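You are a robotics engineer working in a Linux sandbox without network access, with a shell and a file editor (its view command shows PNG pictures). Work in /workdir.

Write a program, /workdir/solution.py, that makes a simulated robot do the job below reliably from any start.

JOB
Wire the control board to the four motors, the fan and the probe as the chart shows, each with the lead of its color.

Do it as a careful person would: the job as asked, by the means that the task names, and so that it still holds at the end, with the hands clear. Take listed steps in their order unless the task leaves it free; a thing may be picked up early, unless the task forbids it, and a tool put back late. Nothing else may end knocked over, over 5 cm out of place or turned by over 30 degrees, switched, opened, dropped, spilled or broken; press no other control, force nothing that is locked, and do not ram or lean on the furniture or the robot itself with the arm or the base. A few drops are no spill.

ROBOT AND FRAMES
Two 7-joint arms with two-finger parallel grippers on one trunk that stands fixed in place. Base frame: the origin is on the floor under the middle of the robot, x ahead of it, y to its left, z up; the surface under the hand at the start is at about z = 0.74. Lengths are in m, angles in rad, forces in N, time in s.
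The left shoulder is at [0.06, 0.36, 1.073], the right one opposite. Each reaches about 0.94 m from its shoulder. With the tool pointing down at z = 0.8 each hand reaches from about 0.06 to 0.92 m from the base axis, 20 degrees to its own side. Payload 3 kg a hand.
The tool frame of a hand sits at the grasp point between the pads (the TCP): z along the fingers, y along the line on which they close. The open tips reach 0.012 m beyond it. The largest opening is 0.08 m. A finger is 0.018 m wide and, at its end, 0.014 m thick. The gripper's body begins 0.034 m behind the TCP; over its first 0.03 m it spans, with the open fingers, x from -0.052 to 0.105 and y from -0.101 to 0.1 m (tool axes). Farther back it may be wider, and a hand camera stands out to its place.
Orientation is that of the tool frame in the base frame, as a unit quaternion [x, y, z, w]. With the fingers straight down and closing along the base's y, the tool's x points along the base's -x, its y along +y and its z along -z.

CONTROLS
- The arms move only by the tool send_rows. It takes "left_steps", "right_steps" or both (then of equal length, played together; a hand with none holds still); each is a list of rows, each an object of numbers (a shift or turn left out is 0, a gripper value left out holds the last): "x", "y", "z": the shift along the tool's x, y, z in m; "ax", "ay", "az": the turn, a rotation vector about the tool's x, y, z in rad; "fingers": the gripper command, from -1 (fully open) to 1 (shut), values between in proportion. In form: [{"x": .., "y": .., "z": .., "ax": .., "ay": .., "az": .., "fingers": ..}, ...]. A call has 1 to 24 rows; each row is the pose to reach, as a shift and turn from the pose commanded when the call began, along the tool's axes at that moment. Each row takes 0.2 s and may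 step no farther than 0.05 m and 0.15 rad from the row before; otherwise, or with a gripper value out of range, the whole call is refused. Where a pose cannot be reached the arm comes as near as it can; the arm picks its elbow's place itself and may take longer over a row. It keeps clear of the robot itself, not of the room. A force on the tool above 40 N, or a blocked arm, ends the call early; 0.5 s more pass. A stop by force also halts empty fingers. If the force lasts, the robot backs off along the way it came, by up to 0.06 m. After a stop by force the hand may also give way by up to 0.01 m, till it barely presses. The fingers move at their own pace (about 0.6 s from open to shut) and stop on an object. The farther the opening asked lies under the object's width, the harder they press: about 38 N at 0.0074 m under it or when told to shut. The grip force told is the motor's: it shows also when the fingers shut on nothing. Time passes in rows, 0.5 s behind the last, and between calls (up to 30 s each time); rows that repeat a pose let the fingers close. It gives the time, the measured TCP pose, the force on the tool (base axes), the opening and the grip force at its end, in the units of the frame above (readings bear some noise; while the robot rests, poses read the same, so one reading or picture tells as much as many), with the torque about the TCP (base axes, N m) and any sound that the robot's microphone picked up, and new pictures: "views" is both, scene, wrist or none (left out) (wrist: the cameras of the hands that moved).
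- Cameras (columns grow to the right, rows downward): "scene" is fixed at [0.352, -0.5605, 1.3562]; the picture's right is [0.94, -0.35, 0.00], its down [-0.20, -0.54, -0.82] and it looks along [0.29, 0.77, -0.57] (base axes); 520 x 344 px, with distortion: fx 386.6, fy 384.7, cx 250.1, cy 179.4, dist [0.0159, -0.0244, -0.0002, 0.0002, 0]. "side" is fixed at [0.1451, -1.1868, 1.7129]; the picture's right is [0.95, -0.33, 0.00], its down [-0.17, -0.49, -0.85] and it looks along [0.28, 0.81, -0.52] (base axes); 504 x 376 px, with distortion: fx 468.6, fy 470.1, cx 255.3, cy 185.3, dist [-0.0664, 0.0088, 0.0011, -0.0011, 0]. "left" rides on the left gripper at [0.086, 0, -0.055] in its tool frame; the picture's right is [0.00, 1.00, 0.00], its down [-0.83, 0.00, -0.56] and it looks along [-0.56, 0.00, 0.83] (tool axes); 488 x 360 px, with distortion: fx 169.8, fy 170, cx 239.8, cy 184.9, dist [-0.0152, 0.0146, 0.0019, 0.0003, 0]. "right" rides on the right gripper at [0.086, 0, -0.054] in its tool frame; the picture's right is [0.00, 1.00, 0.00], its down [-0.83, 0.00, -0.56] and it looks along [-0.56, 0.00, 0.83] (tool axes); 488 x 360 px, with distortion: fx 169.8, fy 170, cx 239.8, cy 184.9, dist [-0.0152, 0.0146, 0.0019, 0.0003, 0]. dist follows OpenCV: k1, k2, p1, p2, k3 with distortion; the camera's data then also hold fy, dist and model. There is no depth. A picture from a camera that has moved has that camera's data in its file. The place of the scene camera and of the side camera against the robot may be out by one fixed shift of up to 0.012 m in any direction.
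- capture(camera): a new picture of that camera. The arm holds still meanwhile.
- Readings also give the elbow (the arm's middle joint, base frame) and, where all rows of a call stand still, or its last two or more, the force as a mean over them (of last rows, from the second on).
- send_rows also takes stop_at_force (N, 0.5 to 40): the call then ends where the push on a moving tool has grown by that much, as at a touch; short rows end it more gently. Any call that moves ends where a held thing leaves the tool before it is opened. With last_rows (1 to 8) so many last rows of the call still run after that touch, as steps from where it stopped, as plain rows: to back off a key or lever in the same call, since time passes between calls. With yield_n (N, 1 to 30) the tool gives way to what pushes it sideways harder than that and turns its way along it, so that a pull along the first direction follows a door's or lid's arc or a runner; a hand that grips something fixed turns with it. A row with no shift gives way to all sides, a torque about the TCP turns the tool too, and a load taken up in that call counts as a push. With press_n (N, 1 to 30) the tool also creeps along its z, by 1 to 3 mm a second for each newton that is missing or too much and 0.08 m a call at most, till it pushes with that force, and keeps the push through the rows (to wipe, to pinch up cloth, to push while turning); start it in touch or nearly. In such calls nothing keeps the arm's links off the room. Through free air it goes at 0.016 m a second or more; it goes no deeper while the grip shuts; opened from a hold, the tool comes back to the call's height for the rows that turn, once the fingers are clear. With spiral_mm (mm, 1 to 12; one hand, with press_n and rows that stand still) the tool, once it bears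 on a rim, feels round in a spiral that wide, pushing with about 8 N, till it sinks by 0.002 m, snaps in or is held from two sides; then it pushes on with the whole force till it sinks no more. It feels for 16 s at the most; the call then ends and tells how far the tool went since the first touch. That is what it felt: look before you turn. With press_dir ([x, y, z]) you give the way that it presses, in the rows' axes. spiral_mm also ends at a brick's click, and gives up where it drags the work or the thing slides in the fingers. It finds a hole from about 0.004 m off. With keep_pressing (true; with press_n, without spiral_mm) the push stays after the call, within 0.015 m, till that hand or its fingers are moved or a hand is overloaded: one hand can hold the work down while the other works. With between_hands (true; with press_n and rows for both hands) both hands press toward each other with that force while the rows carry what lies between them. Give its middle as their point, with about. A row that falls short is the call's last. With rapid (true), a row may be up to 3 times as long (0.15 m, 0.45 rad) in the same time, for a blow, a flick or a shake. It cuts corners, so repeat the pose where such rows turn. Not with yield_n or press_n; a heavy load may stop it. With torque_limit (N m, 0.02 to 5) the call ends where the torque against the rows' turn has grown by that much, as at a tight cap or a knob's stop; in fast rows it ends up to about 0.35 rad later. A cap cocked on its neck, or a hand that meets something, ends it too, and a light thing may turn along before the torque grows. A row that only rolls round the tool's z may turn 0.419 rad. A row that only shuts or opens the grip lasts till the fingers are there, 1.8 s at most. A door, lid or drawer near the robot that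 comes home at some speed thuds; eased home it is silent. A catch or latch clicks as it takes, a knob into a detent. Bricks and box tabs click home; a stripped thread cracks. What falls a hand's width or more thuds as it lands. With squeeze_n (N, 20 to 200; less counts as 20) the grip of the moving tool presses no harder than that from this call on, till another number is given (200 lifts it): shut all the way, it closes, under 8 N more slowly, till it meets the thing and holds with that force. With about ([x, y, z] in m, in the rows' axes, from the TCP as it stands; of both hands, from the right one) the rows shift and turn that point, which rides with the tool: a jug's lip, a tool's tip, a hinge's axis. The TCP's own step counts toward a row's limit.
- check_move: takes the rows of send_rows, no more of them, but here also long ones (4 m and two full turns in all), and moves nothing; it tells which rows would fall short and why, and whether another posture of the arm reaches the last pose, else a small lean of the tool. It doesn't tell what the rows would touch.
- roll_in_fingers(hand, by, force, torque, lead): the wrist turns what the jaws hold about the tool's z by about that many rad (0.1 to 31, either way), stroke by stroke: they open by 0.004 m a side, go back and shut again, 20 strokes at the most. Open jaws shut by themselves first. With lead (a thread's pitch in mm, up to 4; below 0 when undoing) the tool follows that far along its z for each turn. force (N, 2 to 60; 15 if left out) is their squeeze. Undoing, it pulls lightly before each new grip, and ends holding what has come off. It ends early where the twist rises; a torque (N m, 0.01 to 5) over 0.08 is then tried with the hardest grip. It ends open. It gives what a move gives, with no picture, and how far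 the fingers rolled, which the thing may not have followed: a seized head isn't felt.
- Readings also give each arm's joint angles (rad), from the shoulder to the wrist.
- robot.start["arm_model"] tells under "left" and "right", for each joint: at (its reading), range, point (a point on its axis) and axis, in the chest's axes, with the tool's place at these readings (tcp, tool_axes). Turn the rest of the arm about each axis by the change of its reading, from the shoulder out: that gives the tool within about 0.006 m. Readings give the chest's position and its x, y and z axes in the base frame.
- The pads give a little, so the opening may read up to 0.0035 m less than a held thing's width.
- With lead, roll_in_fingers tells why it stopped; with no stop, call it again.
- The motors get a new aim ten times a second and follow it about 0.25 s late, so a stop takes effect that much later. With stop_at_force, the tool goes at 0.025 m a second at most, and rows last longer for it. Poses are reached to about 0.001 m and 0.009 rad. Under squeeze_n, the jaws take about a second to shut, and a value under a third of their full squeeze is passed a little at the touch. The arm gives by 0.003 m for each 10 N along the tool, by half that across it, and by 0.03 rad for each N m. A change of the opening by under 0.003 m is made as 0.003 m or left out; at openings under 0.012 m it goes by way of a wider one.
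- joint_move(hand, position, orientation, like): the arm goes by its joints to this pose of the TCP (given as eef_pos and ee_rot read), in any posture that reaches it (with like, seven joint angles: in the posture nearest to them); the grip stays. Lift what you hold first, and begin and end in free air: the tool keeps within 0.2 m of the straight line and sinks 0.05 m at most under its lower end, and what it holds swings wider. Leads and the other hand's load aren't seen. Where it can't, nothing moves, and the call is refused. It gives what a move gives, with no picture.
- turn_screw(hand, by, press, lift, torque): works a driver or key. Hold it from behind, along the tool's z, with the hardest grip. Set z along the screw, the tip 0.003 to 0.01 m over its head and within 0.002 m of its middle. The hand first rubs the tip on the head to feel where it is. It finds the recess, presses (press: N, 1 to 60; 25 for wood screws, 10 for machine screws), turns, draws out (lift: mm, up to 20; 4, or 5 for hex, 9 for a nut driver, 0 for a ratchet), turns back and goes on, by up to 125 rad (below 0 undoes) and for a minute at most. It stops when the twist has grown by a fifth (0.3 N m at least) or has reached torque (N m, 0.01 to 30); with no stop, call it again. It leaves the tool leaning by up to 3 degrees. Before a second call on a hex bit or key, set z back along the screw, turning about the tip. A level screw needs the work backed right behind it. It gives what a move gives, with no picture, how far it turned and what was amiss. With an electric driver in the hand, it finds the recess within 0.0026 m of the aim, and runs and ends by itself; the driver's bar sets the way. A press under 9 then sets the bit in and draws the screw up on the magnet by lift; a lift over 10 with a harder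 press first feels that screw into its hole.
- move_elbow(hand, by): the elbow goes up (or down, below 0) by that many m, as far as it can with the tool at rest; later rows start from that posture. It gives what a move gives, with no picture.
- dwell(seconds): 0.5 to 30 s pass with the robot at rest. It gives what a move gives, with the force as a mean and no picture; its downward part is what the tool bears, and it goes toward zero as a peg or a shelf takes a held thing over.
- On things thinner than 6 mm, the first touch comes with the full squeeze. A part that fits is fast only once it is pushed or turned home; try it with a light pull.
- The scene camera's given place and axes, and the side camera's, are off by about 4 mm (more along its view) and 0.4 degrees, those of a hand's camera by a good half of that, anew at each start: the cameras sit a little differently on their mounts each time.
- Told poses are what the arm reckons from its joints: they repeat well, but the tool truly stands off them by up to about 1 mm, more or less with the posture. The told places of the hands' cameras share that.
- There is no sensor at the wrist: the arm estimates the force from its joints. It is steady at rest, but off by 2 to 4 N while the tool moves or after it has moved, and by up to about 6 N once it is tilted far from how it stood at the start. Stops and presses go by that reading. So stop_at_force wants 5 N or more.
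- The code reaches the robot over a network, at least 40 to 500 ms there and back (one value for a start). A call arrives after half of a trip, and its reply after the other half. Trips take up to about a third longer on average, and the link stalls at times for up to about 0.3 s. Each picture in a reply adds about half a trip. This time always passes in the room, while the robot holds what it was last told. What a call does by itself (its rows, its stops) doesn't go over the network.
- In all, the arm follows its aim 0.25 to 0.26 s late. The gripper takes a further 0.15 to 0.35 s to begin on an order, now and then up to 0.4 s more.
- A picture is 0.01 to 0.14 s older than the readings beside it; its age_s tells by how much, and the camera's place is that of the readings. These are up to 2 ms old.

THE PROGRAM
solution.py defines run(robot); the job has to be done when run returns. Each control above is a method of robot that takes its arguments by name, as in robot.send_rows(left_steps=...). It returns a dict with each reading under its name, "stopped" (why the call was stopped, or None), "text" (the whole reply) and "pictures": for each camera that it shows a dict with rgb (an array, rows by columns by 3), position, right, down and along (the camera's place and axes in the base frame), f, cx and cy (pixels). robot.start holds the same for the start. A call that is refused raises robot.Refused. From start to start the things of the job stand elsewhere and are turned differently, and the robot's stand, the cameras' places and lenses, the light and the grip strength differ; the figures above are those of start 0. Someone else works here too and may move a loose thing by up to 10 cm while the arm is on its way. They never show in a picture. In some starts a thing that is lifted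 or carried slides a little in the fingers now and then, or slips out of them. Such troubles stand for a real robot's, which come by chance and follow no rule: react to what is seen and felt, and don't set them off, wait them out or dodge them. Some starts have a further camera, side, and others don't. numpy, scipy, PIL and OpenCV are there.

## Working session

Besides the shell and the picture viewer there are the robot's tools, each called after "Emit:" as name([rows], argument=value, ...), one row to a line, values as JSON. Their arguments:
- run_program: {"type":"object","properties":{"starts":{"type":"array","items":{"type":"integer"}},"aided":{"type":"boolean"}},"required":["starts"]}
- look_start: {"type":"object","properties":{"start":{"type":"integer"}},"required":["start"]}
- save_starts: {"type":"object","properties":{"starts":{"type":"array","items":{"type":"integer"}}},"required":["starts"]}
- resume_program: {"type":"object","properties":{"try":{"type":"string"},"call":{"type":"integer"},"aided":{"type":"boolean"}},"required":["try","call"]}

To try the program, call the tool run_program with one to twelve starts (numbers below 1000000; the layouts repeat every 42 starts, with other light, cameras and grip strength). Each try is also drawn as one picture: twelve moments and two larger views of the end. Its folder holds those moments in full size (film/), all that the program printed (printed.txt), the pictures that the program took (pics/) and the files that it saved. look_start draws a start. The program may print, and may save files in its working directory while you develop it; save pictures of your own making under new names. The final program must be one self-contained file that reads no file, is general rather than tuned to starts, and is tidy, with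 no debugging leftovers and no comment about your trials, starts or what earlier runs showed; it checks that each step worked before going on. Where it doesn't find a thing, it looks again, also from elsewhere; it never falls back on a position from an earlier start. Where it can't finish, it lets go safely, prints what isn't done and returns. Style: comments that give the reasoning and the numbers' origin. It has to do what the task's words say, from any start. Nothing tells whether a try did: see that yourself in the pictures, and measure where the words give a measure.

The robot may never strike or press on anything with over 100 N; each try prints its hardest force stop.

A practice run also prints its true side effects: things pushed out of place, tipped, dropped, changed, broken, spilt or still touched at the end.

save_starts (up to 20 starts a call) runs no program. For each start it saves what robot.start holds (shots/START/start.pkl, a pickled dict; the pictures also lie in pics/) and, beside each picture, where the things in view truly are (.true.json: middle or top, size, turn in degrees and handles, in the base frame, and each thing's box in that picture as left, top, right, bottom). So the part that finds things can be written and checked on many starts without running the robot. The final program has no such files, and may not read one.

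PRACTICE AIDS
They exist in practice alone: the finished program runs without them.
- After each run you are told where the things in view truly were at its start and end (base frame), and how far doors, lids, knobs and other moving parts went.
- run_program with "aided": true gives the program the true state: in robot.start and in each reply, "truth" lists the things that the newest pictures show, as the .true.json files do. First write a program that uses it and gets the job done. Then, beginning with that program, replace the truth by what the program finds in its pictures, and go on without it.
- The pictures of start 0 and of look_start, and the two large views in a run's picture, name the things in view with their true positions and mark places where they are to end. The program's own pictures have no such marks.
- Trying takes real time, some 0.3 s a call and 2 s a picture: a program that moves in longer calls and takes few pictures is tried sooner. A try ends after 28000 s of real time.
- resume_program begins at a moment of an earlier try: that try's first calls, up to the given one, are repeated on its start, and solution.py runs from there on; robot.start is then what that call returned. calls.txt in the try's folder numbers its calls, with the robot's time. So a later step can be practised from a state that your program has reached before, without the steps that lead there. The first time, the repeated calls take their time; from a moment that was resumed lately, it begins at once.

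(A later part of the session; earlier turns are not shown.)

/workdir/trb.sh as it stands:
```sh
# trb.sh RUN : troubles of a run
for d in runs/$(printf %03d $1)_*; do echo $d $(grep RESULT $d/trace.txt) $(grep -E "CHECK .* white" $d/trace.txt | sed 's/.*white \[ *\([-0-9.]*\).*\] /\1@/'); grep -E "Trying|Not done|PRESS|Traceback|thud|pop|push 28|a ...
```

Emit:
run_program(starts=[31538,41,2538])

```text
start 31538: the program ran to its end; ended at 661 s after 275 calls; force stops 0; side effects: none; picture: runs/024_start31538/film.png
truly, at the start (base frame, m): red lead middle [0.631, 0.398, 0.743]; red plug middle [0.755, 0.359, 0.747], turned -94.0 degrees; red plug middle [0.759, 0.419, 0.747], turned -94.0 degrees; yellow lead middle [0.631, 0.656, 0.743]; yellow plug middle [0.712, 0.555, 0.747], turned -128.0 degrees; yellow plug middle [0.749, 0.602, 0.747], turned -128.0 degrees; green lead middle [0.562, 0.139, 0.744]; green plug middle [0.69, 0.104, 0.747], turned -91.0 degrees; green plug middle [0.686, 0.174, 0.747], turned -89.0 degrees; blue lead middle [0.626, 0.163, 0.743]; blue plug middle [0.753, 0.187, 0.747], turned -92.0 degrees; blue plug middle [0.751, 0.127, 0.747], turned -92.0 degrees; orange lead middle [0.638, -0.202, 0.743]; orange plug middle [0.727, -0.108, 0.747], turned -56.0 degrees; orange plug middle [0.76, -0.158, 0.747], turned -56.0 degrees; white lead middle [0.625, -0.041, 0.743]
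truly, at the end (base frame, m): red lead middle [0.681, 0.382, 0.752]; red plug middle [0.799, 0.27, 0.77], turned -90.0 degrees; red plug middle [0.799, 0.495, 0.77], turned -90.0 degrees; yellow lead middle [0.677, 0.326, 0.755]; yellow plug middle [0.799, 0.234, 0.77], turned -90.0 degrees; yellow plug middle [0.799, 0.425, 0.77], turned -90.0 degrees; green lead middle [0.675, 0.274, 0.751]; green plug middle [0.799, 0.198, 0.769], turned -90.0 degrees; green plug middle [0.799, 0.355, 0.77], turned -90.0 degrees; blue lead middle [0.675, 0.091, 0.753]; blue plug middle [0.799, 0.162, 0.77], turned -90.0 degrees; blue plug middle [0.799, 0.005, 0.77], turned -90.0 degrees; orange lead middle [0.679, 0.02, 0.755]; orange plug middle [0.799, 0.126, 0.77], turned -90.0 degrees; orange plug middle [0.799, -0.065, 0.77], turned -90.0 degrees; white lead middle [0.682, -0.017, 0.754]

start 41: the program ran to its end; ended at 961 s after 339 calls; force stops 0; side effects: none; picture: runs/024_start41/film.png
truly, at the start (base frame, m): red lead middle [0.623, 0.387, 0.743]; red plug middle [0.752, 0.377, 0.747], turned -81.0 degrees; red plug middle [0.743, 0.437, 0.747], turned -81.0 degrees; yellow lead middle [0.645, 0.614, 0.743]; yellow plug middle [0.745, 0.531, 0.747], turned -116.0 degrees; yellow plug middle [0.772, 0.585, 0.747], turned -116.0 degrees; green lead middle [0.631, 0.2, 0.743]; green plug middle [0.761, 0.197, 0.747], turned -78.0 degrees; green plug middle [0.749, 0.256, 0.747], turned -78.0 degrees; blue lead middle [0.561, 0.087, 0.743]; blue plug middle [0.679, 0.142, 0.747], turned -79.0 degrees; blue plug middle [0.69, 0.082, 0.747], turned -76.0 degrees; orange lead middle [0.616, -0.173, 0.743]; orange plug middle [0.745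, -0.184, 0.747], turned -108.0 degrees; orange plug middle [0.727, -0.241, 0.747], turned -108.0 degrees; white lead middle [0.608, 0.023, 0.744]
truly, at the end (base frame, m): red lead middle [0.681, 0.382, 0.753]; red plug middle [0.799, 0.27, 0.77], turned -90.0 degrees; red plug middle [0.799, 0.495, 0.77], turned -90.0 degrees; yellow lead middle [0.677, 0.327, 0.755]; yellow plug middle [0.799, 0.234, 0.77], turned -90.0 degrees; yellow plug middle [0.799, 0.425, 0.77], turned -90.0 degrees; green lead middle [0.676, 0.275, 0.752]; green plug middle [0.799, 0.198, 0.77], turned -90.0 degrees; green plug middle [0.799, 0.355, 0.77], turned -90.0 degrees; blue lead middle [0.675, 0.088, 0.752]; blue plug middle [0.799, 0.162, 0.77], turned -90.0 degrees; blue plug middle [0.799, 0.006, 0.77], turned -93.0 degrees; orange lead middle [0.677, 0.031, 0.754]; orange plug middle [0.799, 0.126, 0.77], turned -90.0 degrees; orange plug middle [0.799, -0.065, 0.77], turned -90.0 degrees; white lead middle [0.681, -0.027, 0.753]

start 2538: the program ran to its end; ended at 1050 s after 415 calls; force stops 0; side effects: none; picture: runs/024_start2538/film.png
truly, at the start (base frame, m): red lead middle [0.62, 0.397, 0.743]; red plug middle [0.749, 0.392, 0.747], turned -79.0 degrees; red plug middle [0.738, 0.451, 0.747], turned -79.0 degrees; yellow lead middle [0.621, 0.629, 0.743]; yellow plug middle [0.739, 0.575, 0.747], turned -101.0 degrees; yellow plug middle [0.751, 0.633, 0.747], turned -101.0 degrees; green lead middle [0.63, 0.276, 0.743]; green plug middle [0.759, 0.292, 0.747], turned -69.0 degrees; green plug middle [0.738, 0.348, 0.747], turned -69.0 degrees; blue lead middle [0.58, 0.109, 0.743]; blue plug middle [0.674, 0.198, 0.747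], turned -60.0 degrees; blue plug middle [0.704, 0.146, 0.747], turned -60.0 degrees; orange lead middle [0.608, -0.029, 0.744]; orange plug middle [0.728, -0.076, 0.747], turned -123.0 degrees; orange plug middle [0.695, -0.126, 0.747], turned -123.0 degrees; white lead middle [0.551, -0.023, 0.744]
truly, at the end (base frame, m): red lead middle [0.681, 0.428, 0.752]; red plug middle [0.799, 0.32, 0.77], turned -90.0 degrees; red plug middle [0.799, 0.545, 0.77], turned -90.0 degrees; yellow lead middle [0.677, 0.376, 0.755]; yellow plug middle [0.799, 0.284, 0.77], turned -90.0 degrees; yellow plug middle [0.799, 0.475, 0.77], turned -90.0 degrees; green lead middle [0.675, 0.33, 0.752]; green plug middle [0.799, 0.248, 0.77], turned -90.0 degrees; green plug middle [0.799, 0.405, 0.77], turned -90.0 degrees; blue lead middle [0.679, 0.159, 0.754]; blue plug middle [0.799, 0.212, 0.77], turned -90.0 degrees; blue plug middle [0.799, 0.055, 0.77], turned -90.0 degrees; orange lead middle [0.682, 0.089, 0.752]; orange plug middle [0.799, 0.176, 0.77], turned -90.0 degrees; orange plug middle [0.799, -0.015, 0.77], turned -90.0 degrees; white lead middle [0.699, 0.053, 0.77]
```

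```bash
cd /workdir && bash trb.sh 24; wc -l src/*
```

```text
runs/024_start2538 [415] RESULT 12 24 1050.1 3.@0.16 -0.1@0.53 -1.1@0.56
[125] Trying again: the fingers came down on something.
[221] Trying again: the fingers shut on nothing.
[327] Trying again: another cord is caught between the fingers.
[329]      left [0.9 0.8 0. ] [1.6, -0.3, 0.2] 0.0799 ['heard: pop']
[348] PRESS -0.09 0.0045
[351] Trying again: the fingers shut on nothing.
[393] PRESS -0.32 0.0079
[399] PRESS -0.24 0.0077
[406] PRESS -0.17 0.0078
runs/024_start31538 [275] RESULT 12 16 660.9 0.@0.48 -0.4@0.79
[129] Trying again: the fingers came down on something.
runs/024_start41 [339] RESULT 12 20 960.4 0.2@0.56 0.@0.75
[161] Trying again: the plug is not clearly seen.
[175] Trying again: the plug is not clearly seen.
[190] Trying again: the plug is not clearly seen.
   94 src/00_head.py
  147 src/10_view.py
  218 src/20_rig.py
  257 src/30_plug.py
  190 src/40_arm.py
  606 src/50_job.py
 1512 total
```

```bash
cd /workdir && cat src/50_job.py
```

```text
# --------------------------------------------------------------------------------- taking a plug
Grip = namedtuple("Grip", "cost pose gap on_body")
BETWEEN_FINGERS = grid(range(-10, 11, 4), range(-12, 13, 2), range(-9, 30, 2)) / 1000


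def grip_pose(plug, turn=0.0, roll=0.0):
    """The hand's pose for gripping a plug. Past 22 degrees of lean the camera meets the bench."""
    lean = np.clip(LEAN + np.sign(np.cos(turn)) * plug.pitch, np.radians(5), np.radians(22))
    # The hand rolls about the plug, and rises so that its lower finger stays off the bench.
    rise = (GRIP[2] + BODY[1] * abs(roll)) * axes_at(plug.yaw + turn, 0.0, roll)[:, 2]
    return Frame(plug.origin + GRIP[0] * plug.ahead + rise, plug.yaw + turn, lean, roll)


def either_way(*sizes):
    """Zero, and these sizes with both signs."""
    return [0.0] + [side * size for size in sizes for side in (-1, 1)]


def grips_for(views, color, plug):
    """The ways to take a plug. By the cord, or from the front, it can only be laid elsewhere."""
    def crowding(pose):
        # A cord that runs right through the fingers fills 30 or more of these points.
        return 2.5 * ramp(in_other_leads(views, color, pose.point(BETWEEN_FINGERS)).sum(), 5, 25)

    for about in (0.0, np.pi):
        least = crowding(grip_pose(plug, about)) + 0.4 * about
        # A plug that is gripped a little askew rights itself between the pads.
        skews = grid(either_way(0.25, 0.5), either_way(0.17, 0.3), either_way(0.002))
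        for turn, roll, shift in skews:
            pose = grip_pose(plug, about + turn, roll).shifted(shift * plug.axes[:, 1])
            cost = least + abs(turn) + 12 * roll ** 2 + 50 * abs(shift)
            yield Grip(cost, pose, AROUND_PLUG + 0.022 * abs(turn), True)
    for spot in follow_cord(views, color, plug):
        origin = spot.at_height(max(spot.height + 0.008, TIPS_CLEAR)).origin
        least = 1.2 + 8 * distance(spot, plug) + crowding(Frame(origin, spot.yaw))
        for about, turn in grid([0, np.pi], either_way(0.4)):
            pose = Frame(origin, spot.yaw + about + turn, LEAN / 2)
            yield Grip(least + 0.1 * about + abs(turn), pose, AROUND_CORD + 0.02 * abs(turn), False)


def hand_points(gap):
    """Points on the fingers and under the hand's body and camera, in the hand's frame."""
    fingers = [grid([-0.009, 0, 0.009], side * (gap / 2 + np.linspace(0, thick, 3)), [z])
               for side in (-1, 1) for thick, z in ((0.014, -0.012), (0.014, 0.002), (0.026, 0.02))]
    return np.vstack([grid([-0.03, 0, 0.035], np.linspace(-0.1, 0.1, 21), [0.034]),
                      grid([-0.105, -0.07], np.linspace(-0.025, 0.025, 5), [0.034]), *fingers])


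# ------------------------------------------------------------------------------------- the bench
Sighting = namedtuple("Sighting", "color plug score")


class Bench:
    """The two arms, and what they have seen of the work. A socket is known by its y on the rig."""

    def __init__(self, robot):
        self.arms = Arm(robot, "left", 1), Arm(robot, "right", -1)
        self.busy = self.arms[0]
        self.rig = None
        self.probe = None  # its socket
        self.wanted = {}  # socket -> the color of its lead
        self.names = {}  # socket -> what it is called
        self.seated = set()  # the sockets whose plugs have snapped in
        self.loose = []  # the loose plugs, as last seen
        self.on_top = Counter()  # by pair of colors: the signs that the first lies on the second
        self.overview = None  # the latest picture from above

    def take(self, arm):
        """Clear the bench for one arm; with None, of both."""
        for other in self.arms:
            if other is not arm and distance(other.aim, other.rest) > 0.02:
                other.travel(other.rest)
        self.busy = arm
        return arm

    def arm_for(self, *poses):
        """The arm that reaches all the poses, or None; the busy one, unless it has to stretch."""
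        spare = {arm: min(arm.spare_reach(pose) for pose in poses) for arm in self.arms}
        return max((arm for arm in self.arms if all(map(arm.reaches, poses))), default=None,
                   key=lambda arm: (min(spare[arm], 0.025), arm is self.busy))

    def arm_near(self, pose):
        """The arm for a pose or, if none reaches it, the one that comes nearest."""
        return self.arm_for(pose) or max(self.arms, key=lambda arm: arm.spare_reach(pose))

    def look(self, pose):
        return self.take(self.arm_near(pose)).look(pose)

    def look_from(self, x, y, height, lean=LEAN):
        """A picture by a hand that faces the rig, at the rig's x and y and that high."""
        origin = self.rig.point([x, y, height - SOCKET_HEIGHT])
        return self.look(Frame(origin, self.rig.yaw, lean))

    def face_view(self, group, back=0.02, aside=0.0):
        """A close picture of a group of sockets."""
        return self.look_from(-back, np.mean(group) + aside, 0.085)

    def find_rig(self):
        """Bring both hands to rest, and look over the bench till the board shows."""
        for arm in self.arms:
            arm.look(arm.rest)
            arm.tuck_elbow()
        for place in ((0.62, 0.16, 0.97), (0.55, 0.3, 1.0), (0.55, -0.1, 1.0), (0.5, 0.1, 1.08)):
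            self.overview = self.look(Frame(place, 0.0, np.radians(25)))
            self.rig = find_board(self.overview)
            if self.rig:
                return
        raise Snag("the board was not found")

    def look_at_chart(self):
        """The chart's rows. It stands behind the board, so the hand looks across from over it."""
        for place in ((0, -0.02, 0.25), (-0.03, -0.02, 0.26), (0.02, 0, 0.24), (0, -0.05, 0.26)):
            view = self.look_from(*place, np.radians(42))
            view.table_rgb = self.overview.table_rgb  # little of the bench shows from here
            if rows := read_chart(view):
                return rows
        raise Snag("the chart could not be read")

    def look_at_sockets(self):
        """Measure the rig closely; gives name -> y for the board's ports and for the devices."""
        for back, aside in ((0.02, 0.0), (0.03, 0.015), (0.015, -0.015), (0.045, 0.0)):
            views = {}
            for group in GROUPS:
                views.update(dict.fromkeys(group, self.face_view(group, back, aside)))
            # The middle sockets come first: there a wrong turn of the rig matters least.
            for ys, reach in ((PORTS[2:4], 0.012), (PORTS, 0.008), (PORTS + DEVICES, 0.006)):
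                found = [(views[y], y, *find_socket(views[y], self.rig, y, reach)) for y in ys]
                found = [sighting for *sighting, match in found if match > 0.4]
                if found:
                    self.rig = fit_rig(self.rig, found)
            trace("rig", self.rig.origin * 1000, self.rig.yaw, len(found))
            labels = [read_labels(self.rig, {y: views[y] for y in ys}) for ys in (PORTS, DEVICES)]
            if len(found) > 8 and all(labels):
                return labels
        raise Snag("the sockets and their labels could not be made out")

    def read_task(self):
        """Find out where the sockets are and which lead each of them is to get."""
        self.find_rig()
        rows = self.look_at_chart()
        ports, devices = self.look_at_sockets()
        self.probe = devices["PROBE"]
        for arm in self.arms:
            arm.rig = self.rig
        for port, color, device in rows:
            self.wanted[ports[port]] = self.wanted[devices[device]] = color
            self.names[ports[port]] = f"board port {port}"
            self.names[devices[device]] = f"device {device}"

    def sockets(self, color):
        return sorted(y for y, wanted in self.wanted.items() if wanted == color)

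    def open_sockets(self, color):
        return [y for y in self.sockets(color) if y not in self.seated]

    def mate(self, y):
        """The other socket of the same lead."""
        return next(other for other in self.sockets(self.wanted[y]) if other != y)

    def plug_at(self, y, depth=NOSE_LENGTH, rise=0.0):
        """A plug whose tip is that deep in a socket."""
        return Frame(self.rig.point([depth - TIP, y, rise]), self.rig.yaw)

    def find(self, view, color, least):
        """The loose plugs of a color that a view shows with at least that score."""
        seated = [self.plug_at(y) for y in self.sockets(color) if y in self.seated]
        return [Sighting(color, plug, score)
                for score, plug in find_plugs(view, self.rig, color, seated) if score > least]

    def not_seen_again(self, view, color, found):
        """A plug that no longer shows may only be hidden; it is kept, but with less trust."""
        for old in self.loose:
            if old.color == color and all(distance(old.plug, new.plug) > 0.02 for new in found):
                missed = plain_to_see(view, self.rig, [old.plug.origin], 40)[0]
                yield old._replace(score=0.45 * old.score) if missed else old

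    def scan(self, x, y, height=0.19, lean=LEAN):
        """Look down on the bench from there, and bring the list of loose plugs up to date."""
        view = self.overview = self.look_from(x, y, height, lean)
        self.busy.tuck_elbow()
        loose, untouched = [], {}
        for color in filter(self.open_sockets, COLORS):
            found, count = self.find(view, color, FAINT), len(self.open_sockets(color))
            if len(found) > 1 and count == 2:
                untouched[color] = found[0].plug
            # Among plugs that are sure enough the fresh sightings stay in front.
            known = [*found, *self.not_seen_again(view, color, found)]
            loose += sorted(known, key=lambda seen: -min(seen.score, SURE))[:count]
        self.loose = loose
        for upper, lower in permutations(untouched, 2):
            if distance(untouched[upper], untouched[lower]) < 0.3:
                self.on_top[upper, lower] += crossings(view, self.rig, upper, lower)
        trace("scan", [(s.color, *np.r_[self.rig.local(s.plug.origin)[:2] * 1000, np.degrees(s.plug.yaw), s.score * 100].round().astype(int).tolist()) for s in loose], {k: int(v) for k, v in self.on_top.items() if v})

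    def search(self, x, *station):
        """Scan along the bench till no plug is missing."""
        here = self.rig.local(self.busy.aim.origin)[1]
        for y in sorted((-0.3, 0.0, 0.3), key=lambda y: abs(y - here)):
            if sum(seen.score > FAIR for seen in self.loose) + len(self.seated) < len(self.wanted):
                self.scan(x, y, *station)

    def inspect(self, arm, color, plug):
        """Look at a plug from three sides: (the views, its frame)."""
        def look(ahead, left, height):
            yaw = np.clip(plug.yaw, -0.7, 0.7)
            pose = Frame(plug.origin + axes_at(yaw) @ [ahead, left, 0], yaw, LEAN).at_height(height)
            rise = max(0.01 - self.clearance(pose, SET_FREE), 0)
            return arm.look(pose.shifted(rise * UP), AROUND_PLUG)

        def unlikeliness(seen):
            return distance(seen.plug, plug) - 0.1 * min(seen.score, SURE)

        for _ in range(3):  # it may have been moved meanwhile
            views, old = [look(0.02, 0, HOVER + 0.025)], plug
            if found := self.find(views[0], color, COVERED):  # else it may yet show from the sides
                plug = min(found, key=unlikeliness).plug
            if distance(plug, old) < 0.025:
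                break
        views += [look(-0.02, left, HOVER) for left in (-0.055, 0.055)]
        score, plug = match_plug(views, color, plug.origin)
        if score < COVERED:
            raise Snag("the plug is not clearly seen")
        plug = refine_lying(views, color, plug)[0]
        trace("lying", color, self.rig.local(plug.origin) * 1000, np.degrees(plug.numbers[3:]), score)
        return views, plug

    def clearance(self, pose, gap, cord=0.0):
        """How far the hand stays over the rig, the plugs and so much of each seated plug's cord."""
        # Front, middle, half width and top in the rig's frame, measured in close-ups.
        boxes = [(PLANK_FRONT, 0.0, PLANK_HALF, -0.022),
                 (0.0, 0.0, 0.34, 0.028),  # the housings
                 (0.008, self.probe, 0.008, PROBE_TOP),
                 *((0.012, at, 0.012, 0.048) for at in DEVICES),  # the motors' shafts
                 *((SLEEVE_END - BODY[0] - cord, at, BODY[1], BODY[2]) for at in self.seated)]
        points = pose.point(hand_points(gap))
        x, y, z = self.rig.local(points).T
        rises = [z[(x > front - 0.003) & (np.abs(y - at) < half + 0.003)] - top
                 for front, at, half, top in boxes]
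        for seen in self.loose:
            x, y, z = seen.plug.local(points).T
            rises.append(z[(np.abs(x) < TIP - 0.002) & (np.abs(y) < BODY[1] + 0.001)] - BODY[2])
        return np.min(np.concatenate(rises), initial=1.0)

    def crowding(self, leads, plug):
        """What share of the bench round a plug's place the leads (a mask of the overview) cover."""
        view = self.overview
        patch = grid(np.arange(-0.033, 0.03, 0.003), np.arange(-0.036, 0.037, 0.002), [0])
        points = plug.point(patch)
        # Wired cords leave their sleeves at socket height and meet the bench 0.1 m farther on.
        rises = ramp(self.rig.local(points)[:, 0], -0.14, -0.04) * SOCKET_HEIGHT - 0.005
        covered = np.maximum(view.at(leads, points), view.at(leads, points + np.outer(rises, UP)))
        covered[~in_sight(view, points)] = 0.06  # as if one cord ran across it
        return np.average(covered, weights=np.exp(-0.5 * (patch[:, 1] / (2 * BODY[1])) ** 2))

    def depth_seen(self, views, y):
        """How deep the plug's tip is in socket y, to about 0.5 mm; None if it hardly shows."""
        fits = (refine_seated(views, self.wanted[y], self.plug_at(y, depth))
                for depth in (NOSE_LENGTH, 0.004))
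        plug, met = max(fits, key=lambda fit: fit[1])
        trace("CHECK", y, self.wanted[y], self.plug_at(y).local(plug.origin) * 1000, met)
        # The light rim and label of an empty socket make up to 0.4 of a white plug's outline.
        return self.rig.local(plug.origin)[0] + TIP if met > 0.45 else None


# --------------------------------------------------------------------------------------- the job
class Job(Bench):
    """Chooses, plugs in and checks. Costs are rough counts of the extra tries a choice may take."""

    def __init__(self, robot):
        super().__init__(robot)
        self.tries = Counter()  # by socket
        self.doubts = Counter()  # by socket: how often in a row its plug could not be made sure of
        self.failed = defaultdict(list)  # by socket: the grips since the last one that was clean

    def other_end(self, seen, y):
        """The plug at the other end of a lead whose given plug is to go into socket y."""
        ends = (end.plug for end in self.loose if end.color == seen.color and end is not seen)
        return next(ends, self.plug_at(self.mate(y)))
< truncated lines 281-322 >
...turn total

        return min(((seen, y) for seen in self.loose for y in self.open_sockets(seen.color)
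                    if self.tries[y] < MOST_TRIES), key=cost, default=None)

    def choose(self):
        """The best choice after a fresh look over its plug, and for any plugs that are missing."""
        for _ in range(3):
            if choice := self.best_choice():
                x, y, _ = self.rig.local(choice[0].plug.origin)
                self.scan(np.clip(x - 0.04, -0.2, -0.13), y)
            self.search(-0.17)
            choice = self.best_choice()
            if not choice or choice[0].score < FAIR:
                self.search(-0.2, 0.24, 0.0)  # from higher up and to the bench's edge
                self.search(-0.05, 0.15, 0.0)  # steeply, into the foot of the rig
            elif abs(choice[0].plug.origin[1] - self.overview.position[1]) < 0.1:
                break
        return self.best_choice()

    def pick(self, arm, color, plug, y):
        """Take a plug, by its cord if need be: (how it is held, whether it can go in like that)."""
        def cost(grip):
            # The first 4 cm of a wired cord are too stiff to give way under a finger.
            total = grip.cost + 1.5 * (self.clearance(grip.pose, grip.gap, 0.04) < 0)
            for old in self.failed[y]:
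                turned = np.abs(old.pose.angles - grip.pose.angles).max()
                alike = distance(old.pose, grip.pose) + 0.08 * turned < 0.015
                total += 2 * (old.on_body == grip.on_body) + 2 * alike
            return total

        views, plug = self.inspect(arm, color, plug)
        grips = [grip for grip in grips_for(views, color, plug)
                 if arm.reaches(grip.pose, -0.002) and self.clearance(grip.pose, grip.gap) > 0]
        if not grips:
            raise Snag("there is no room for the hand")
        grip = min(grips, key=cost)
        trace("grip", grip.on_body, grip.cost, np.degrees(grip.pose.angles - [plug.yaw, 0, 0]))
        self.failed[y].append(grip)
        arm.grasp(grip.pose, grip.gap)
        hold = Hold.of(plug, arm.aim)
        from_behind = abs(hold.turns[0]) < np.pi / 2
        if grip.on_body and from_behind and PLUG_GAPS[0] < arm.gap < PLUG_GAPS[1]:
            return hold.squared(), True
        return Hold.of(Frame(plug.origin, plug.yaw, 0.0, arm.aim.roll), arm.aim), False

    def carry(self, arm, *poses, heights=(CARRY_HEIGHT,)):
        """Take what is held to above the poses, at the first of the heights that is clear, and
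        backing off first if the rig is in the way. False if it was stopped."""
        def blocked(way):
            # A plug's tip stands 18 mm before the fingers, and its underside up to 8 mm lower.
            spots = (pose.shifted(ahead * unit(pose.yaw) - 0.008 * UP)
                     for pose in path_through(way, 0.01) for ahead in (0, 0.018))
            return sum(self.clearance(spot, arm.gap) < 0 for spot in spots)

        routes = ((arm.aim, arm.aim.shifted(-back * self.rig.ahead), *poses)
                  for back in (0, 0.02, 0.04, 0.07, 0.11))
        ways = ([pose.at_height(height) for pose in route]
                for route in routes for height in heights)
        return arm.ease(*min(ways, key=blocked))

    def spots_in_reach(self, arm, hold, facing):
        """Where an arm can lay the held plug, as nearly facing that way as it can: (plug, hand)."""
        yaws = sorted(np.arange(-2.4, 2.5, 0.3), key=lambda yaw: abs(yaw - facing))
        for x, y in grid(np.arange(-0.22, -0.07, 0.02), np.arange(-0.42, 0.43, 0.01)):
            plugs = (Frame(self.rig.point([x, y, BODY[2] - SOCKET_HEIGHT]), yaw) for yaw in yaws)
            if plug := next((plug for plug in plugs if arm.reaches(hold.hand(plug))), None):
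                hand = hold.hand(plug).at_height(plug.height + GRIP[2])
                yield plug, Frame(hand.origin, hand.yaw, min(hand.pitch, LEAN))

    def bare_spot(self, arm, seen, partner, hold, y):
        """The hand's pose that lays the held plug where some arm can take it on to socket y."""
        leads = np.max([self.overview.masks[name] for name in COLORS if name != seen.color], axis=0)
        held, far_end = hold.plug(arm.aim), self.rig.local(partner.origin)
        side = np.sign(y - self.mate(y))
        # Its cord would swing the plug back if it were turned far from how it lay.
        goal, pull, facing = y, 1, np.clip(seen.plug.yaw, -0.6, 0.6)
        if ON_SIDE_GAPS[0] < arm.gap < ON_SIDE_GAPS[1]:
            # A bent cord holds this plug on its side; drawn out and turned, it may let it tip over.
            goal, pull, facing = far_end[1] + side * 0.28, 12, -np.copysign(0.9, seen.plug.yaw)

        def cost(option):
            plug, hand = option
            spot, way = self.rig.local(plug.origin), (plug.origin - held.origin) * [1, 1, 0]
            onward = self.arm_for(grip_pose(plug).shifted([0.02, 0, 0]), self.pushed_home(y))
            return (7 * self.crowding(leads, plug)
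                    + 5 * (self.clearance(hand, SET_FREE) < 0)
                    + 2 * (onward is None)
                    + 2 * np.linalg.norm(way) + 0.2 * abs(plug.yaw - facing)
                    + 3 * max(-way @ held.ahead, 0)  # a cord that is pushed back buckles
                    + pull * np.hypot(spot[0] + 0.14, spot[1] - goal)  # clear of raised cords
                    + (side * (spot - far_end)[1] < 0.04)  # the lead would cross itself
                    + (distance(plug, partner) > CORD_LENGTH - 0.06))  # or be drawn taut

        return min(self.spots_in_reach(arm, hold, facing), key=cost)[1]

    def put_down(self, arm, pose):
        """Lay what is held down at a pose of the hand; False if it had to be laid short of that."""
        trace("put", self.rig.local(pose.origin) * 1000, np.degrees(pose.yaw))
        source = arm.aim.shifted(-max(self.rig.local(arm.aim.origin)[0] + 0.06, 0) * self.rig.ahead)
        # Low over the bench the cord slides along; higher up it would fold under the plug.
        arrived = self.carry(arm, pose, heights=(0.04, 0.052, CARRY_HEIGHT))
        arm.lower(arm.aim.at_height(pose.height))
        arm.set_gap(SET_FREE if arrived else AROUND_PLUG)
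        # A cord that was taken along may hang on a pad; it drops off near where it came from.
        self.carry(arm, source)
        arm.move(arm.aim.at_height(HOVER))
        arm.set_gap(WIDE_OPEN)
        return arrived

    def pushed_home(self, y):
        """The pose that a hand is sent to for socket y; the arm gives by 8 mm under the push."""
        return grip_pose(self.plug_at(y, NOSE_LENGTH + 0.008))

    def inward(self, pose, depth):
        return pose.shifted(depth * self.rig.ahead)

    def line_up(self, arm, color, hold, y):
        """The hand's pose that has the held plug's tip at the mouth of socket y.

        The plug is held a little low, so that one picture shows it and the socket over it.
        """
        arm.reach(hold.hand(self.plug_at(y, -0.02, -0.0065)), step=0.012, settle=2, views="wrist")
        view = arm.view()
        held, met = refine_held(view, color, hold.plug(arm.pose))
        socket, match = find_socket(view, self.rig, y, 0.004)
        trace("held", (held.origin - hold.plug(arm.pose).origin) * 1000, np.degrees(held.angles), met, "socket", (self.rig.local(socket) - [0, y, 0]) * 1000, match)
        gripped_at = held.local(arm.pose.origin)
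        if met < 0.35 or np.any(gripped_at != np.clip(gripped_at, *GRIP_LIMITS)):
            raise Snag("the plug has slid in the fingers")
        if match < 0.3 + 80 * np.linalg.norm(self.rig.local(socket) - [0, y, 0]):
            socket = self.rig.point([0, y, 0])  # a poor match counts only where it is expected
        # The pads keep the plug's yaw better than a picture tells it.
        held = Frame(held.origin, arm.pose.yaw, held.pitch, np.clip(held.roll, -0.14, 0.14))
        hold = Hold.of(held, arm.pose)
        # The plug goes in level, or nearly so if the hand would else meet the rig or the bench.
        for pitch in np.radians([0, 2, -2, 4, -4, 6, -6]):
            tip = Frame(socket, self.rig.yaw, pitch)
            entry = hold.hand(tip.shifted(-TIP * tip.ahead))
            if 8 < np.degrees(entry.pitch) < 27 and arm.spare_reach(self.inward(entry, 0.016)) > 0:
                return entry.shifted(arm.aim.origin - arm.pose.origin)
        raise Snag("the plug is tipped in the fingers")

    def push(self, arm, entry, forces=PUSHES):
        """Push the held plug home from entry, its pose at the socket's mouth. True if it snapped.

        A light push comes first, and the firm ones follow only if the tip has found the opening.
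        """
        snapped = False
        for force in forces:
            # Some push stays after a stop, and the next stop counts from there.
            more = force - float(np.clip(-arm.force @ self.rig.ahead - 3, 0, 8))
            arrived = arm.move(self.inward(entry, 0.02), step=0.0015, stop_at_force=more)
            snapped |= arm.heard("snap")
            if arrived:
                arm.move(arm.pose)  # ends the push, as a stop does
            depth = (arm.pose.origin - entry.origin) @ self.rig.ahead
            trace("push", force, snapped, (arm.pose.origin - entry.origin) * 1000)
            if depth < 0.001 or snapped and depth > NOSE_LENGTH:
                break
        return snapped

    def feel_in(self, arm):
        """Feel round for the opening with a plug that has missed it. True if it snapped home."""
        way = self.rig.ahead @ arm.aim.axes @ arm.TOOL
        arm.move(arm.aim, settle=3, press_n=28, spiral_mm=4, press_dir=way.tolist())
        arm.aim = arm.pose  # the search has moved the commanded pose
        trace("push", 28, arm.heard("snap"), arm.force)
        return arm.heard("snap")

    def insert(self, arm, color, hold, y):
        """Carry the held plug to its socket and push it in: by sight, and failing that by feel."""
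        if not self.carry(arm, *(hold.hand(self.plug_at(y, depth)) for depth in (-0.06, -0.02))):
            raise Snag("the plug did not get to its socket")
        for by_feel in (False, True):
            entry = self.line_up(arm, color, hold, y)
            arm.reach(self.inward(entry, -0.012), self.inward(entry, -0.004), step=0.006)
            if self.feel_in(arm) if by_feel else self.push(arm, entry):
                self.seated.add(y)
                return
            arm.reach(self.inward(entry, -0.01), step=0.004)
        raise Snag("the plug does not go in")

    def connect(self, seen, y):
        """Bring a plug into socket y or, failing that, to a better place for the next try."""
        grip = grip_pose(seen.plug, -np.clip(seen.plug.yaw, -0.25, 0.25))
        arm = self.take(self.arm_for(grip, self.pushed_home(y)) or self.arm_near(grip))
        trace("CONNECT", seen.color, y, arm.name)
        partner = self.other_end(seen, y)
        self.loose = [other for other in self.loose if other is not seen]
        hold, fit = self.pick(arm, seen.color, seen.plug, y)
        direct = fit and arm.reaches(self.pushed_home(y))
        caught = direct and cord_in_fingers(arm.lift(), seen.color, arm.pose)
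        clean = not caught and (fit or arm.gap < PLUG_GAPS[0])
        try:
            if caught:
                raise Snag("another cord is caught between the fingers")
            if direct:
                self.insert(arm, seen.color, hold, y)
        finally:
            if y not in self.seated and arm.gap > EMPTY:
                clean &= self.put_down(arm, self.bare_spot(arm, seen, partner, hold, y))
            if clean:
                del self.failed[y]

    def let_go(self, arm):
        """Open the fingers as far as there is room, and draw them out upward."""
        if arm.gap < SET_FREE + 0.002:
            room = self.clearance(arm.aim, SET_FREE) > 0
            arm.set_gap(SET_FREE if room else max(AROUND_PLUG, arm.gap))
        arm.move(arm.aim.at_height(max(HOVER, arm.aim.height)), step=0.015)

    def press_home(self, y, depth):
        """Take a plug that is about that deep in its socket, if it is there, and push it again."""
        arm = self.take(self.arm_near(self.pushed_home(y)))
        trace("PRESS", y, depth)
        try:
            arm.grasp(grip_pose(self.plug_at(y, depth)), AROUND_PLUG)
        finally:
            if arm.gap < EMPTY:
                self.seated.remove(y)
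        self.push(arm, grip_pose(self.plug_at(y, 0.0)), PUSHES[-1:])
        self.let_go(arm)

    def check(self):
        """Look at the seated plugs from three sides, and press home any that is in doubt."""
        for group in filter(self.seated.intersection, GROUPS):
            views = [self.face_view(group, aside=aside) for aside in (0.03, 0.0, -0.03)]
            for y in sorted(self.seated.intersection(group)):
                depth = self.depth_seen(views, y) or NOSE_LENGTH / 2
                if depth < NOSE_LENGTH - 0.001:
                    self.doubts[y] += 1
                    if self.doubts[y] > 3:
                        continue
                    self.press_home(y, max(depth, 0.0))
                del self.doubts[y]

    def step(self):
        """Do what comes next; False once there is nothing more to do."""
        if not self.wanted:
            self.read_task()
        choice = len(self.seated) < len(self.wanted) and self.choose()
        if choice:
            self.tries[choice[1]] += 1
            self.connect(*choice)
            self.let_go(self.busy)
        count = len(self.seated)
        if not choice or any(arm.heard_pop for arm in self.arms):
            for arm in self.arms:
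                arm.heard_pop = False
            self.check()
        return bool(choice) or len(self.seated) < count

    def work(self):
        """Go on step by step, trying again after a snag; in any case end with the hands clear."""
        try:
            for _ in range(MOST_STEPS):
                try:
                    if not self.step():
                        break
                except Snag as snag:
                    print(f"Trying again: {snag}.")
                    with suppress(Snag):
                        self.let_go(self.busy)
        finally:
            with suppress(Snag):
                self.let_go(self.busy)
                self.take(None)
        trace("RESULT", len(self.seated), sum(self.tries.values()), max(arm.reply["time"] for arm in self.arms))

    def report(self):
        """Say what is not done."""
        undone = [f"the {color} lead is not home in {self.names[y]}"
                  for y, color in self.wanted.items() if y not in self.seated or y in self.doubts]
        if not self.wanted:
            undone = ["nothing is wired, as the chart or the sockets could not be read"]
        print(f"Not done: {'; '.join(undone)}." if undone else "All leads are plugged in.")


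def run(robot):
    job = Job(robot)
    try:
        job.work()
    finally:
        job.report()
```

```bash
cd /workdir && sed -n 278,326p src/50_job.py; cat src/40_arm.py
```

```text
        """The plug at the other end of a lead whose given plug is to go into socket y."""
        ends = (end.plug for end in self.loose if end.color == seen.color and end is not seen)
        return next(ends, self.plug_at(self.mate(y)))

    def hindrance(self, first, then):
        """The cost of wiring one lead before another: it may drag that one along from under it,
        come to lie on its plugs, or brush them on the way."""
        now = final = cord_course(*map(self.plug_at, self.sockets(first)))
        ends = [seen.plug for seen in self.loose if seen.color == first]
        if len(ends) == 2:
            now = cord_course(*sorted(ends, key=lambda plug: plug.origin[1]))
        sweep = np.linspace(final, now, 12)
        cost = 1.5 * (self.on_top[then, first] > self.on_top[first, then])
        for seen in self.loose:
            if seen.color == then:
                gaps = np.linalg.norm((sweep - seen.plug.origin)[..., :2], axis=2).min(1)
                cost += ramp(gaps[0], 0.04, 0.012) + 0.4 * ramp(gaps.min(), 0.025, 0.012)
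        return cost

    def cost_of_beginning(self, seen, partner, y):
        """A lead is finished before the next is begun. Both its plugs should be known, the left one
        should go to the left socket, or the cord gets a curl, and neither over the other."""
        side = np.sign(y - self.mate(y))
        left = np.cross(UP, seen.plug.ahead + partner.ahead)
        unknown = sum(end.color == seen.color for end in self.loose) < 2
        curled = side * (seen.plug.origin - partner.origin) @ left < 0
        crossed = side * (y - self.rig.local(partner.origin)[1]) < 0.035
        return 2 + 0.5 * (self.tries[y] == 0) + 3 * unknown + 5 * curled + 3 * crossed

    def best_choice(self):
        """The plug that is best plugged in next, and its socket; None if there is none."""
        colors = {seen.color for seen in self.loose}
        hindrances = {pair: self.hindrance(*pair) for pair in permutations(colors, 2)}
        orders = {order: sum(map(hindrances.get, combinations(order, 2)))
                  for order in permutations(colors)}

        def cost(choice):
            seen, y = choice
            partner = self.other_end(seen, y)
            total = min(hindered for order, hindered in orders.items() if order[0] == seen.color)
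            total += 1.5 * max(self.tries[y] - 2, 0) + 4 * ramp(seen.score, FAIR, FAINT)
            total += distance(partner, self.plug_at(y))  # a long pull drags it
            if self.mate(y) not in self.seated:
                total += self.cost_of_beginning(seen, partner, y)
            return total

        return min(((seen, y) for seen in self.loose for y in self.open_sockets(seen.color)
                    if self.tries[y] < MOST_TRIES), key=cost, default=None)



# ------------------------------------------------------------------------------------------ arms
class Snag(Exception):
    """A step did not work out."""


def path_through(poses, step):
    """The way from the first pose through the others, cut into rows; a row may turn 0.15 rad."""
    path = []
    for a, b in pairwise(poses):
        count = max(distance(a, b) / step, np.abs(b.angles - a.angles).sum() / 0.14, 1)
        path += map(Frame.of, np.linspace(a.numbers, b.numbers, int(np.ceil(count)) + 1)[1:])
    return path


class Arm:
    """One arm with its camera.

    A hand's pose is a Frame at the TCP whose x points the way the camera looks and whose pitch is
    the fingers' lean. pose is the one last measured, aim the one last commanded.
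    """

    TOOL = np.diag([-1.0, 1.0, -1.0])  # the tool's axes in that frame

    def __init__(self, robot, name, side):
        self.robot, self.name, self.side = robot, name, side
        self.shoulder = np.add(robot.start["chest position"], [0.06, side * 0.36, 0.0])
        self.rest = Frame([0.6, side * 0.47, 1.0], 0.0, LEAN)  # out of the other arm's way
        self.rig = None
        self.mounts = []
        self.heard_pop = False  # the sound of a plug that is pulled out
        self.note(robot.start)
        self.aim = self.pose

    def note(self, reply):
        """Keep a call's readings. The first pictures of the open hand tell how its camera sits."""
        self.reply = reply
        self.heard_pop |= self.heard("pop")
        axes = Rotation.from_quat(reply[self.name + "_ee_rot"]).as_matrix() @ self.TOOL
        yaw, pitch, roll = Rotation.from_matrix(axes).as_euler("ZYX")
        self.pose = Frame(reply[self.name + "_eef_pos"], yaw, -pitch, roll)
        self.gap = reply[self.name + "_finger_gap"]
        self.force = np.array(reply[self.name + "_force"])
        picture = reply.get("pictures", {}).get(self.name)
        if picture and self.gap > WIDE_OPEN - 0.002 and len(self.mounts) < 7:
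            mount = measure_mount(picture, self.pose.origin, axes @ self.TOOL, self.gap)
            if mount is not None:
                self.mounts.append(mount)

    def heard(self, sound):
        """Whether the microphone picked up that sound during the last move."""
        lines = self.reply.get("text", "").splitlines()
        return any(line.startswith("heard") and sound in line for line in lines)

    def view(self):
        """The picture that came with the last move."""
        mount = np.median(self.mounts, axis=0) if self.mounts else np.zeros(4)
        return View(self.reply["pictures"][self.name], mount)

    def spare_reach(self, pose):
        """How much farther the arm could stretch. The lengths are those of the arm's model: the
        wrist lies 0.207 m behind the TCP and 0.088 m aside, at most 0.712 m from the shoulder."""
        up = pose.axes[:, 2]
        out = pose.origin + 0.207 * up - self.shoulder
        return 0.712 - np.hypot(out @ up, np.linalg.norm(np.cross(out, up)) - 0.088)

    def reaches(self, pose, spare=0.0):
        """Whether the arm gets there. Its last joint ends 119 degrees outward of the arm's line."""
        x, y, _ = pose.origin - self.shoulder
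        twist = self.side * (pose.yaw - np.arctan2(y, x))
        return (self.spare_reach(pose) > spare and twist < np.radians(105)
                and abs(pose.yaw) < np.radians(150))

    def row(self, pose, gap):
        """The row for a pose and an opening of the fingers; with None they stay as they are."""
        tool = self.aim.axes @ self.TOOL
        turn = Rotation.from_matrix(tool.T @ pose.axes @ self.TOOL).as_rotvec()
        values = np.r_[(pose.origin - self.aim.origin) @ tool, turn].tolist()
        if gap is not None:
            values.append(float(1 - 2 * gap / WIDE_OPEN))
        return dict(zip(("x", "y", "z", "ax", "ay", "az", "fingers"), values))

    def move(self, *poses, step=0.045, gap=None, settle=0, views="none", **options):
        """Go through the poses, step metres to a row, then rest settle rows. False if stopped."""
        path = path_through((self.aim, *poses), step) + [poses[-1]] * settle
        while path:
            part, path = path[:24], path[24:]  # the most that a call takes
            options[self.name + "_steps"] = [self.row(pose, gap) for pose in part]
            try:
                self.note(self.robot.send_rows(views="none" if path else views, **options))
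            except self.robot.Refused as refusal:
                raise Snag(f"a move was refused: {refusal}") from refusal
            trace_move(self, part[-1])
            if self.reply["stopped"]:
                self.aim = self.pose
                return False
            self.aim = part[-1]
            # Rows count from the pose last commanded, which a stop sets to about where the tool
            # is. Leaning toward the readings of a free hand keeps their noise from adding up.
            if np.linalg.norm(self.force) < 6 and "out of reach" not in self.reply["text"]:
                miss = np.clip(self.pose.numbers - self.aim.numbers, -0.01, 0.01)
                share = 0.3 if np.abs(miss[:3]).max() < 0.002 else 0.7
                self.aim = Frame.of(self.aim.numbers + share * miss)
        return True

    def reach(self, *poses, **options):
        """A move that has to arrive."""
        if not self.move(*poses, **options):
            raise Snag(f"the {self.name} hand was stopped")
        if distance(self.pose, poses[-1]) > 0.01:
            raise Snag(f"the {self.name} hand fell short")

    def ease(self, *poses, step=0.01, **options):
        """A slow move that ends at a touch, or where a cord holds. False if it ended so."""
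        return self.move(*poses, step=step, stop_at_force=TOUCH, **options)

    def lower(self, pose):
        """Go down to a pose near the bench, the last 3 mm slowly enough for a soft touch."""
        self.ease(*(pose.shifted(rise * UP) for rise in np.linspace(0.003, 0, 5)), step=0.005)

    def travel(self, pose, **options):
        """Take the empty hand somewhere, over the plugs and, if need be, over the rig."""
        ends = self.aim, pose
        fingers = np.vstack([end.point(grid([-0.009, 0.009], [-0.06, 0.06], [0])) for end in ends])
        height = OVER_RIG if self.rig and self.rig.local(fingers)[:, 0].max() > 0.003 else HOVER
        above = [end.at_height(height) for end in ends if end.height < height - 0.01]
        if not self.move(*above, pose, **options):
            self.ease(ends[0].at_height(max(ends[0].height, OVER_RIG)))
            raise Snag(f"the {self.name} hand was stopped")

    def look(self, pose, gap=WIDE_OPEN):
        """A picture from that pose, or from as near to it as the arm reaches."""
        while self.spare_reach(pose) < 0:
            pose = pose.shifted(0.01 * (self.shoulder - pose.origin) * [1, 1, 0])
        self.travel(pose, gap=gap, settle=2, views="wrist")
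        return self.view()

    def tuck_elbow(self):
        """Move by move the elbow wanders; bring it back a little inward, away from the room."""
        joints = np.array(self.reply[self.name + "_joint angles"])
        drift = joints[2] - ELBOW_TWIST
        if abs(drift) > 0.25:
            joints[[0, 2]] += drift, -drift
            orientation = Rotation.from_matrix(self.aim.axes @ self.TOOL).as_quat().tolist()
            with suppress(self.robot.Refused):
                self.note(self.robot.joint_move(hand=self.name, position=self.aim.origin.tolist(),
                                                orientation=orientation, like=joints.tolist()))
            trace("tuck", self.name, drift, np.array(self.reply[self.name + "_joint angles"]) * 100, (self.pose.numbers - self.aim.numbers) * 1000)

    def set_gap(self, gap):
        self.move(self.aim, gap=gap, settle=1)

    def grasp(self, pose, gap):
        """Come down to a pose with the fingers that far apart, and shut them."""
        self.travel(pose.at_height(HOVER), gap=gap)
        self.lower(pose)
        if self.pose.height > pose.height + 0.006:  # more than a cord is thick
            raise Snag("the fingers came down on something")
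        self.set_gap(0.0)
        trace("gap", self.gap)
        if self.gap < EMPTY:
            raise Snag("the fingers shut on nothing")

    def lift(self):
        """Lift the plug in the fingers and take its picture; if it is held down, set it back."""
        low = self.aim
        if not self.ease(low.at_height(CARRY_HEIGHT), settle=2, views="wrist"):
            self.lower(low)
            raise Snag("the plug did not come up")
        return self.view()


class Hold(namedtuple("Hold", "offset turns")):
    """How a plug sits in a hand: its middle in the hand's frame, and its angles less the hand's."""

    @classmethod
    def of(cls, plug, hand):
        return cls(hand.local(plug.origin), plug.angles - hand.angles)

    def squared(self):
        """The same once the pads have brought the plug to their middle and in line with them."""
        return Hold(self.offset * [1, 0, 1], self.turns * [0, 1, 0])

    def plug(self, hand):
        return Frame(hand.point(self.offset), *(hand.angles + self.turns))

    def hand(self, plug):
        angles = plug.angles - self.turns
        return Frame(plug.origin - axes_at(*angles) @ self.offset, *angles)
```

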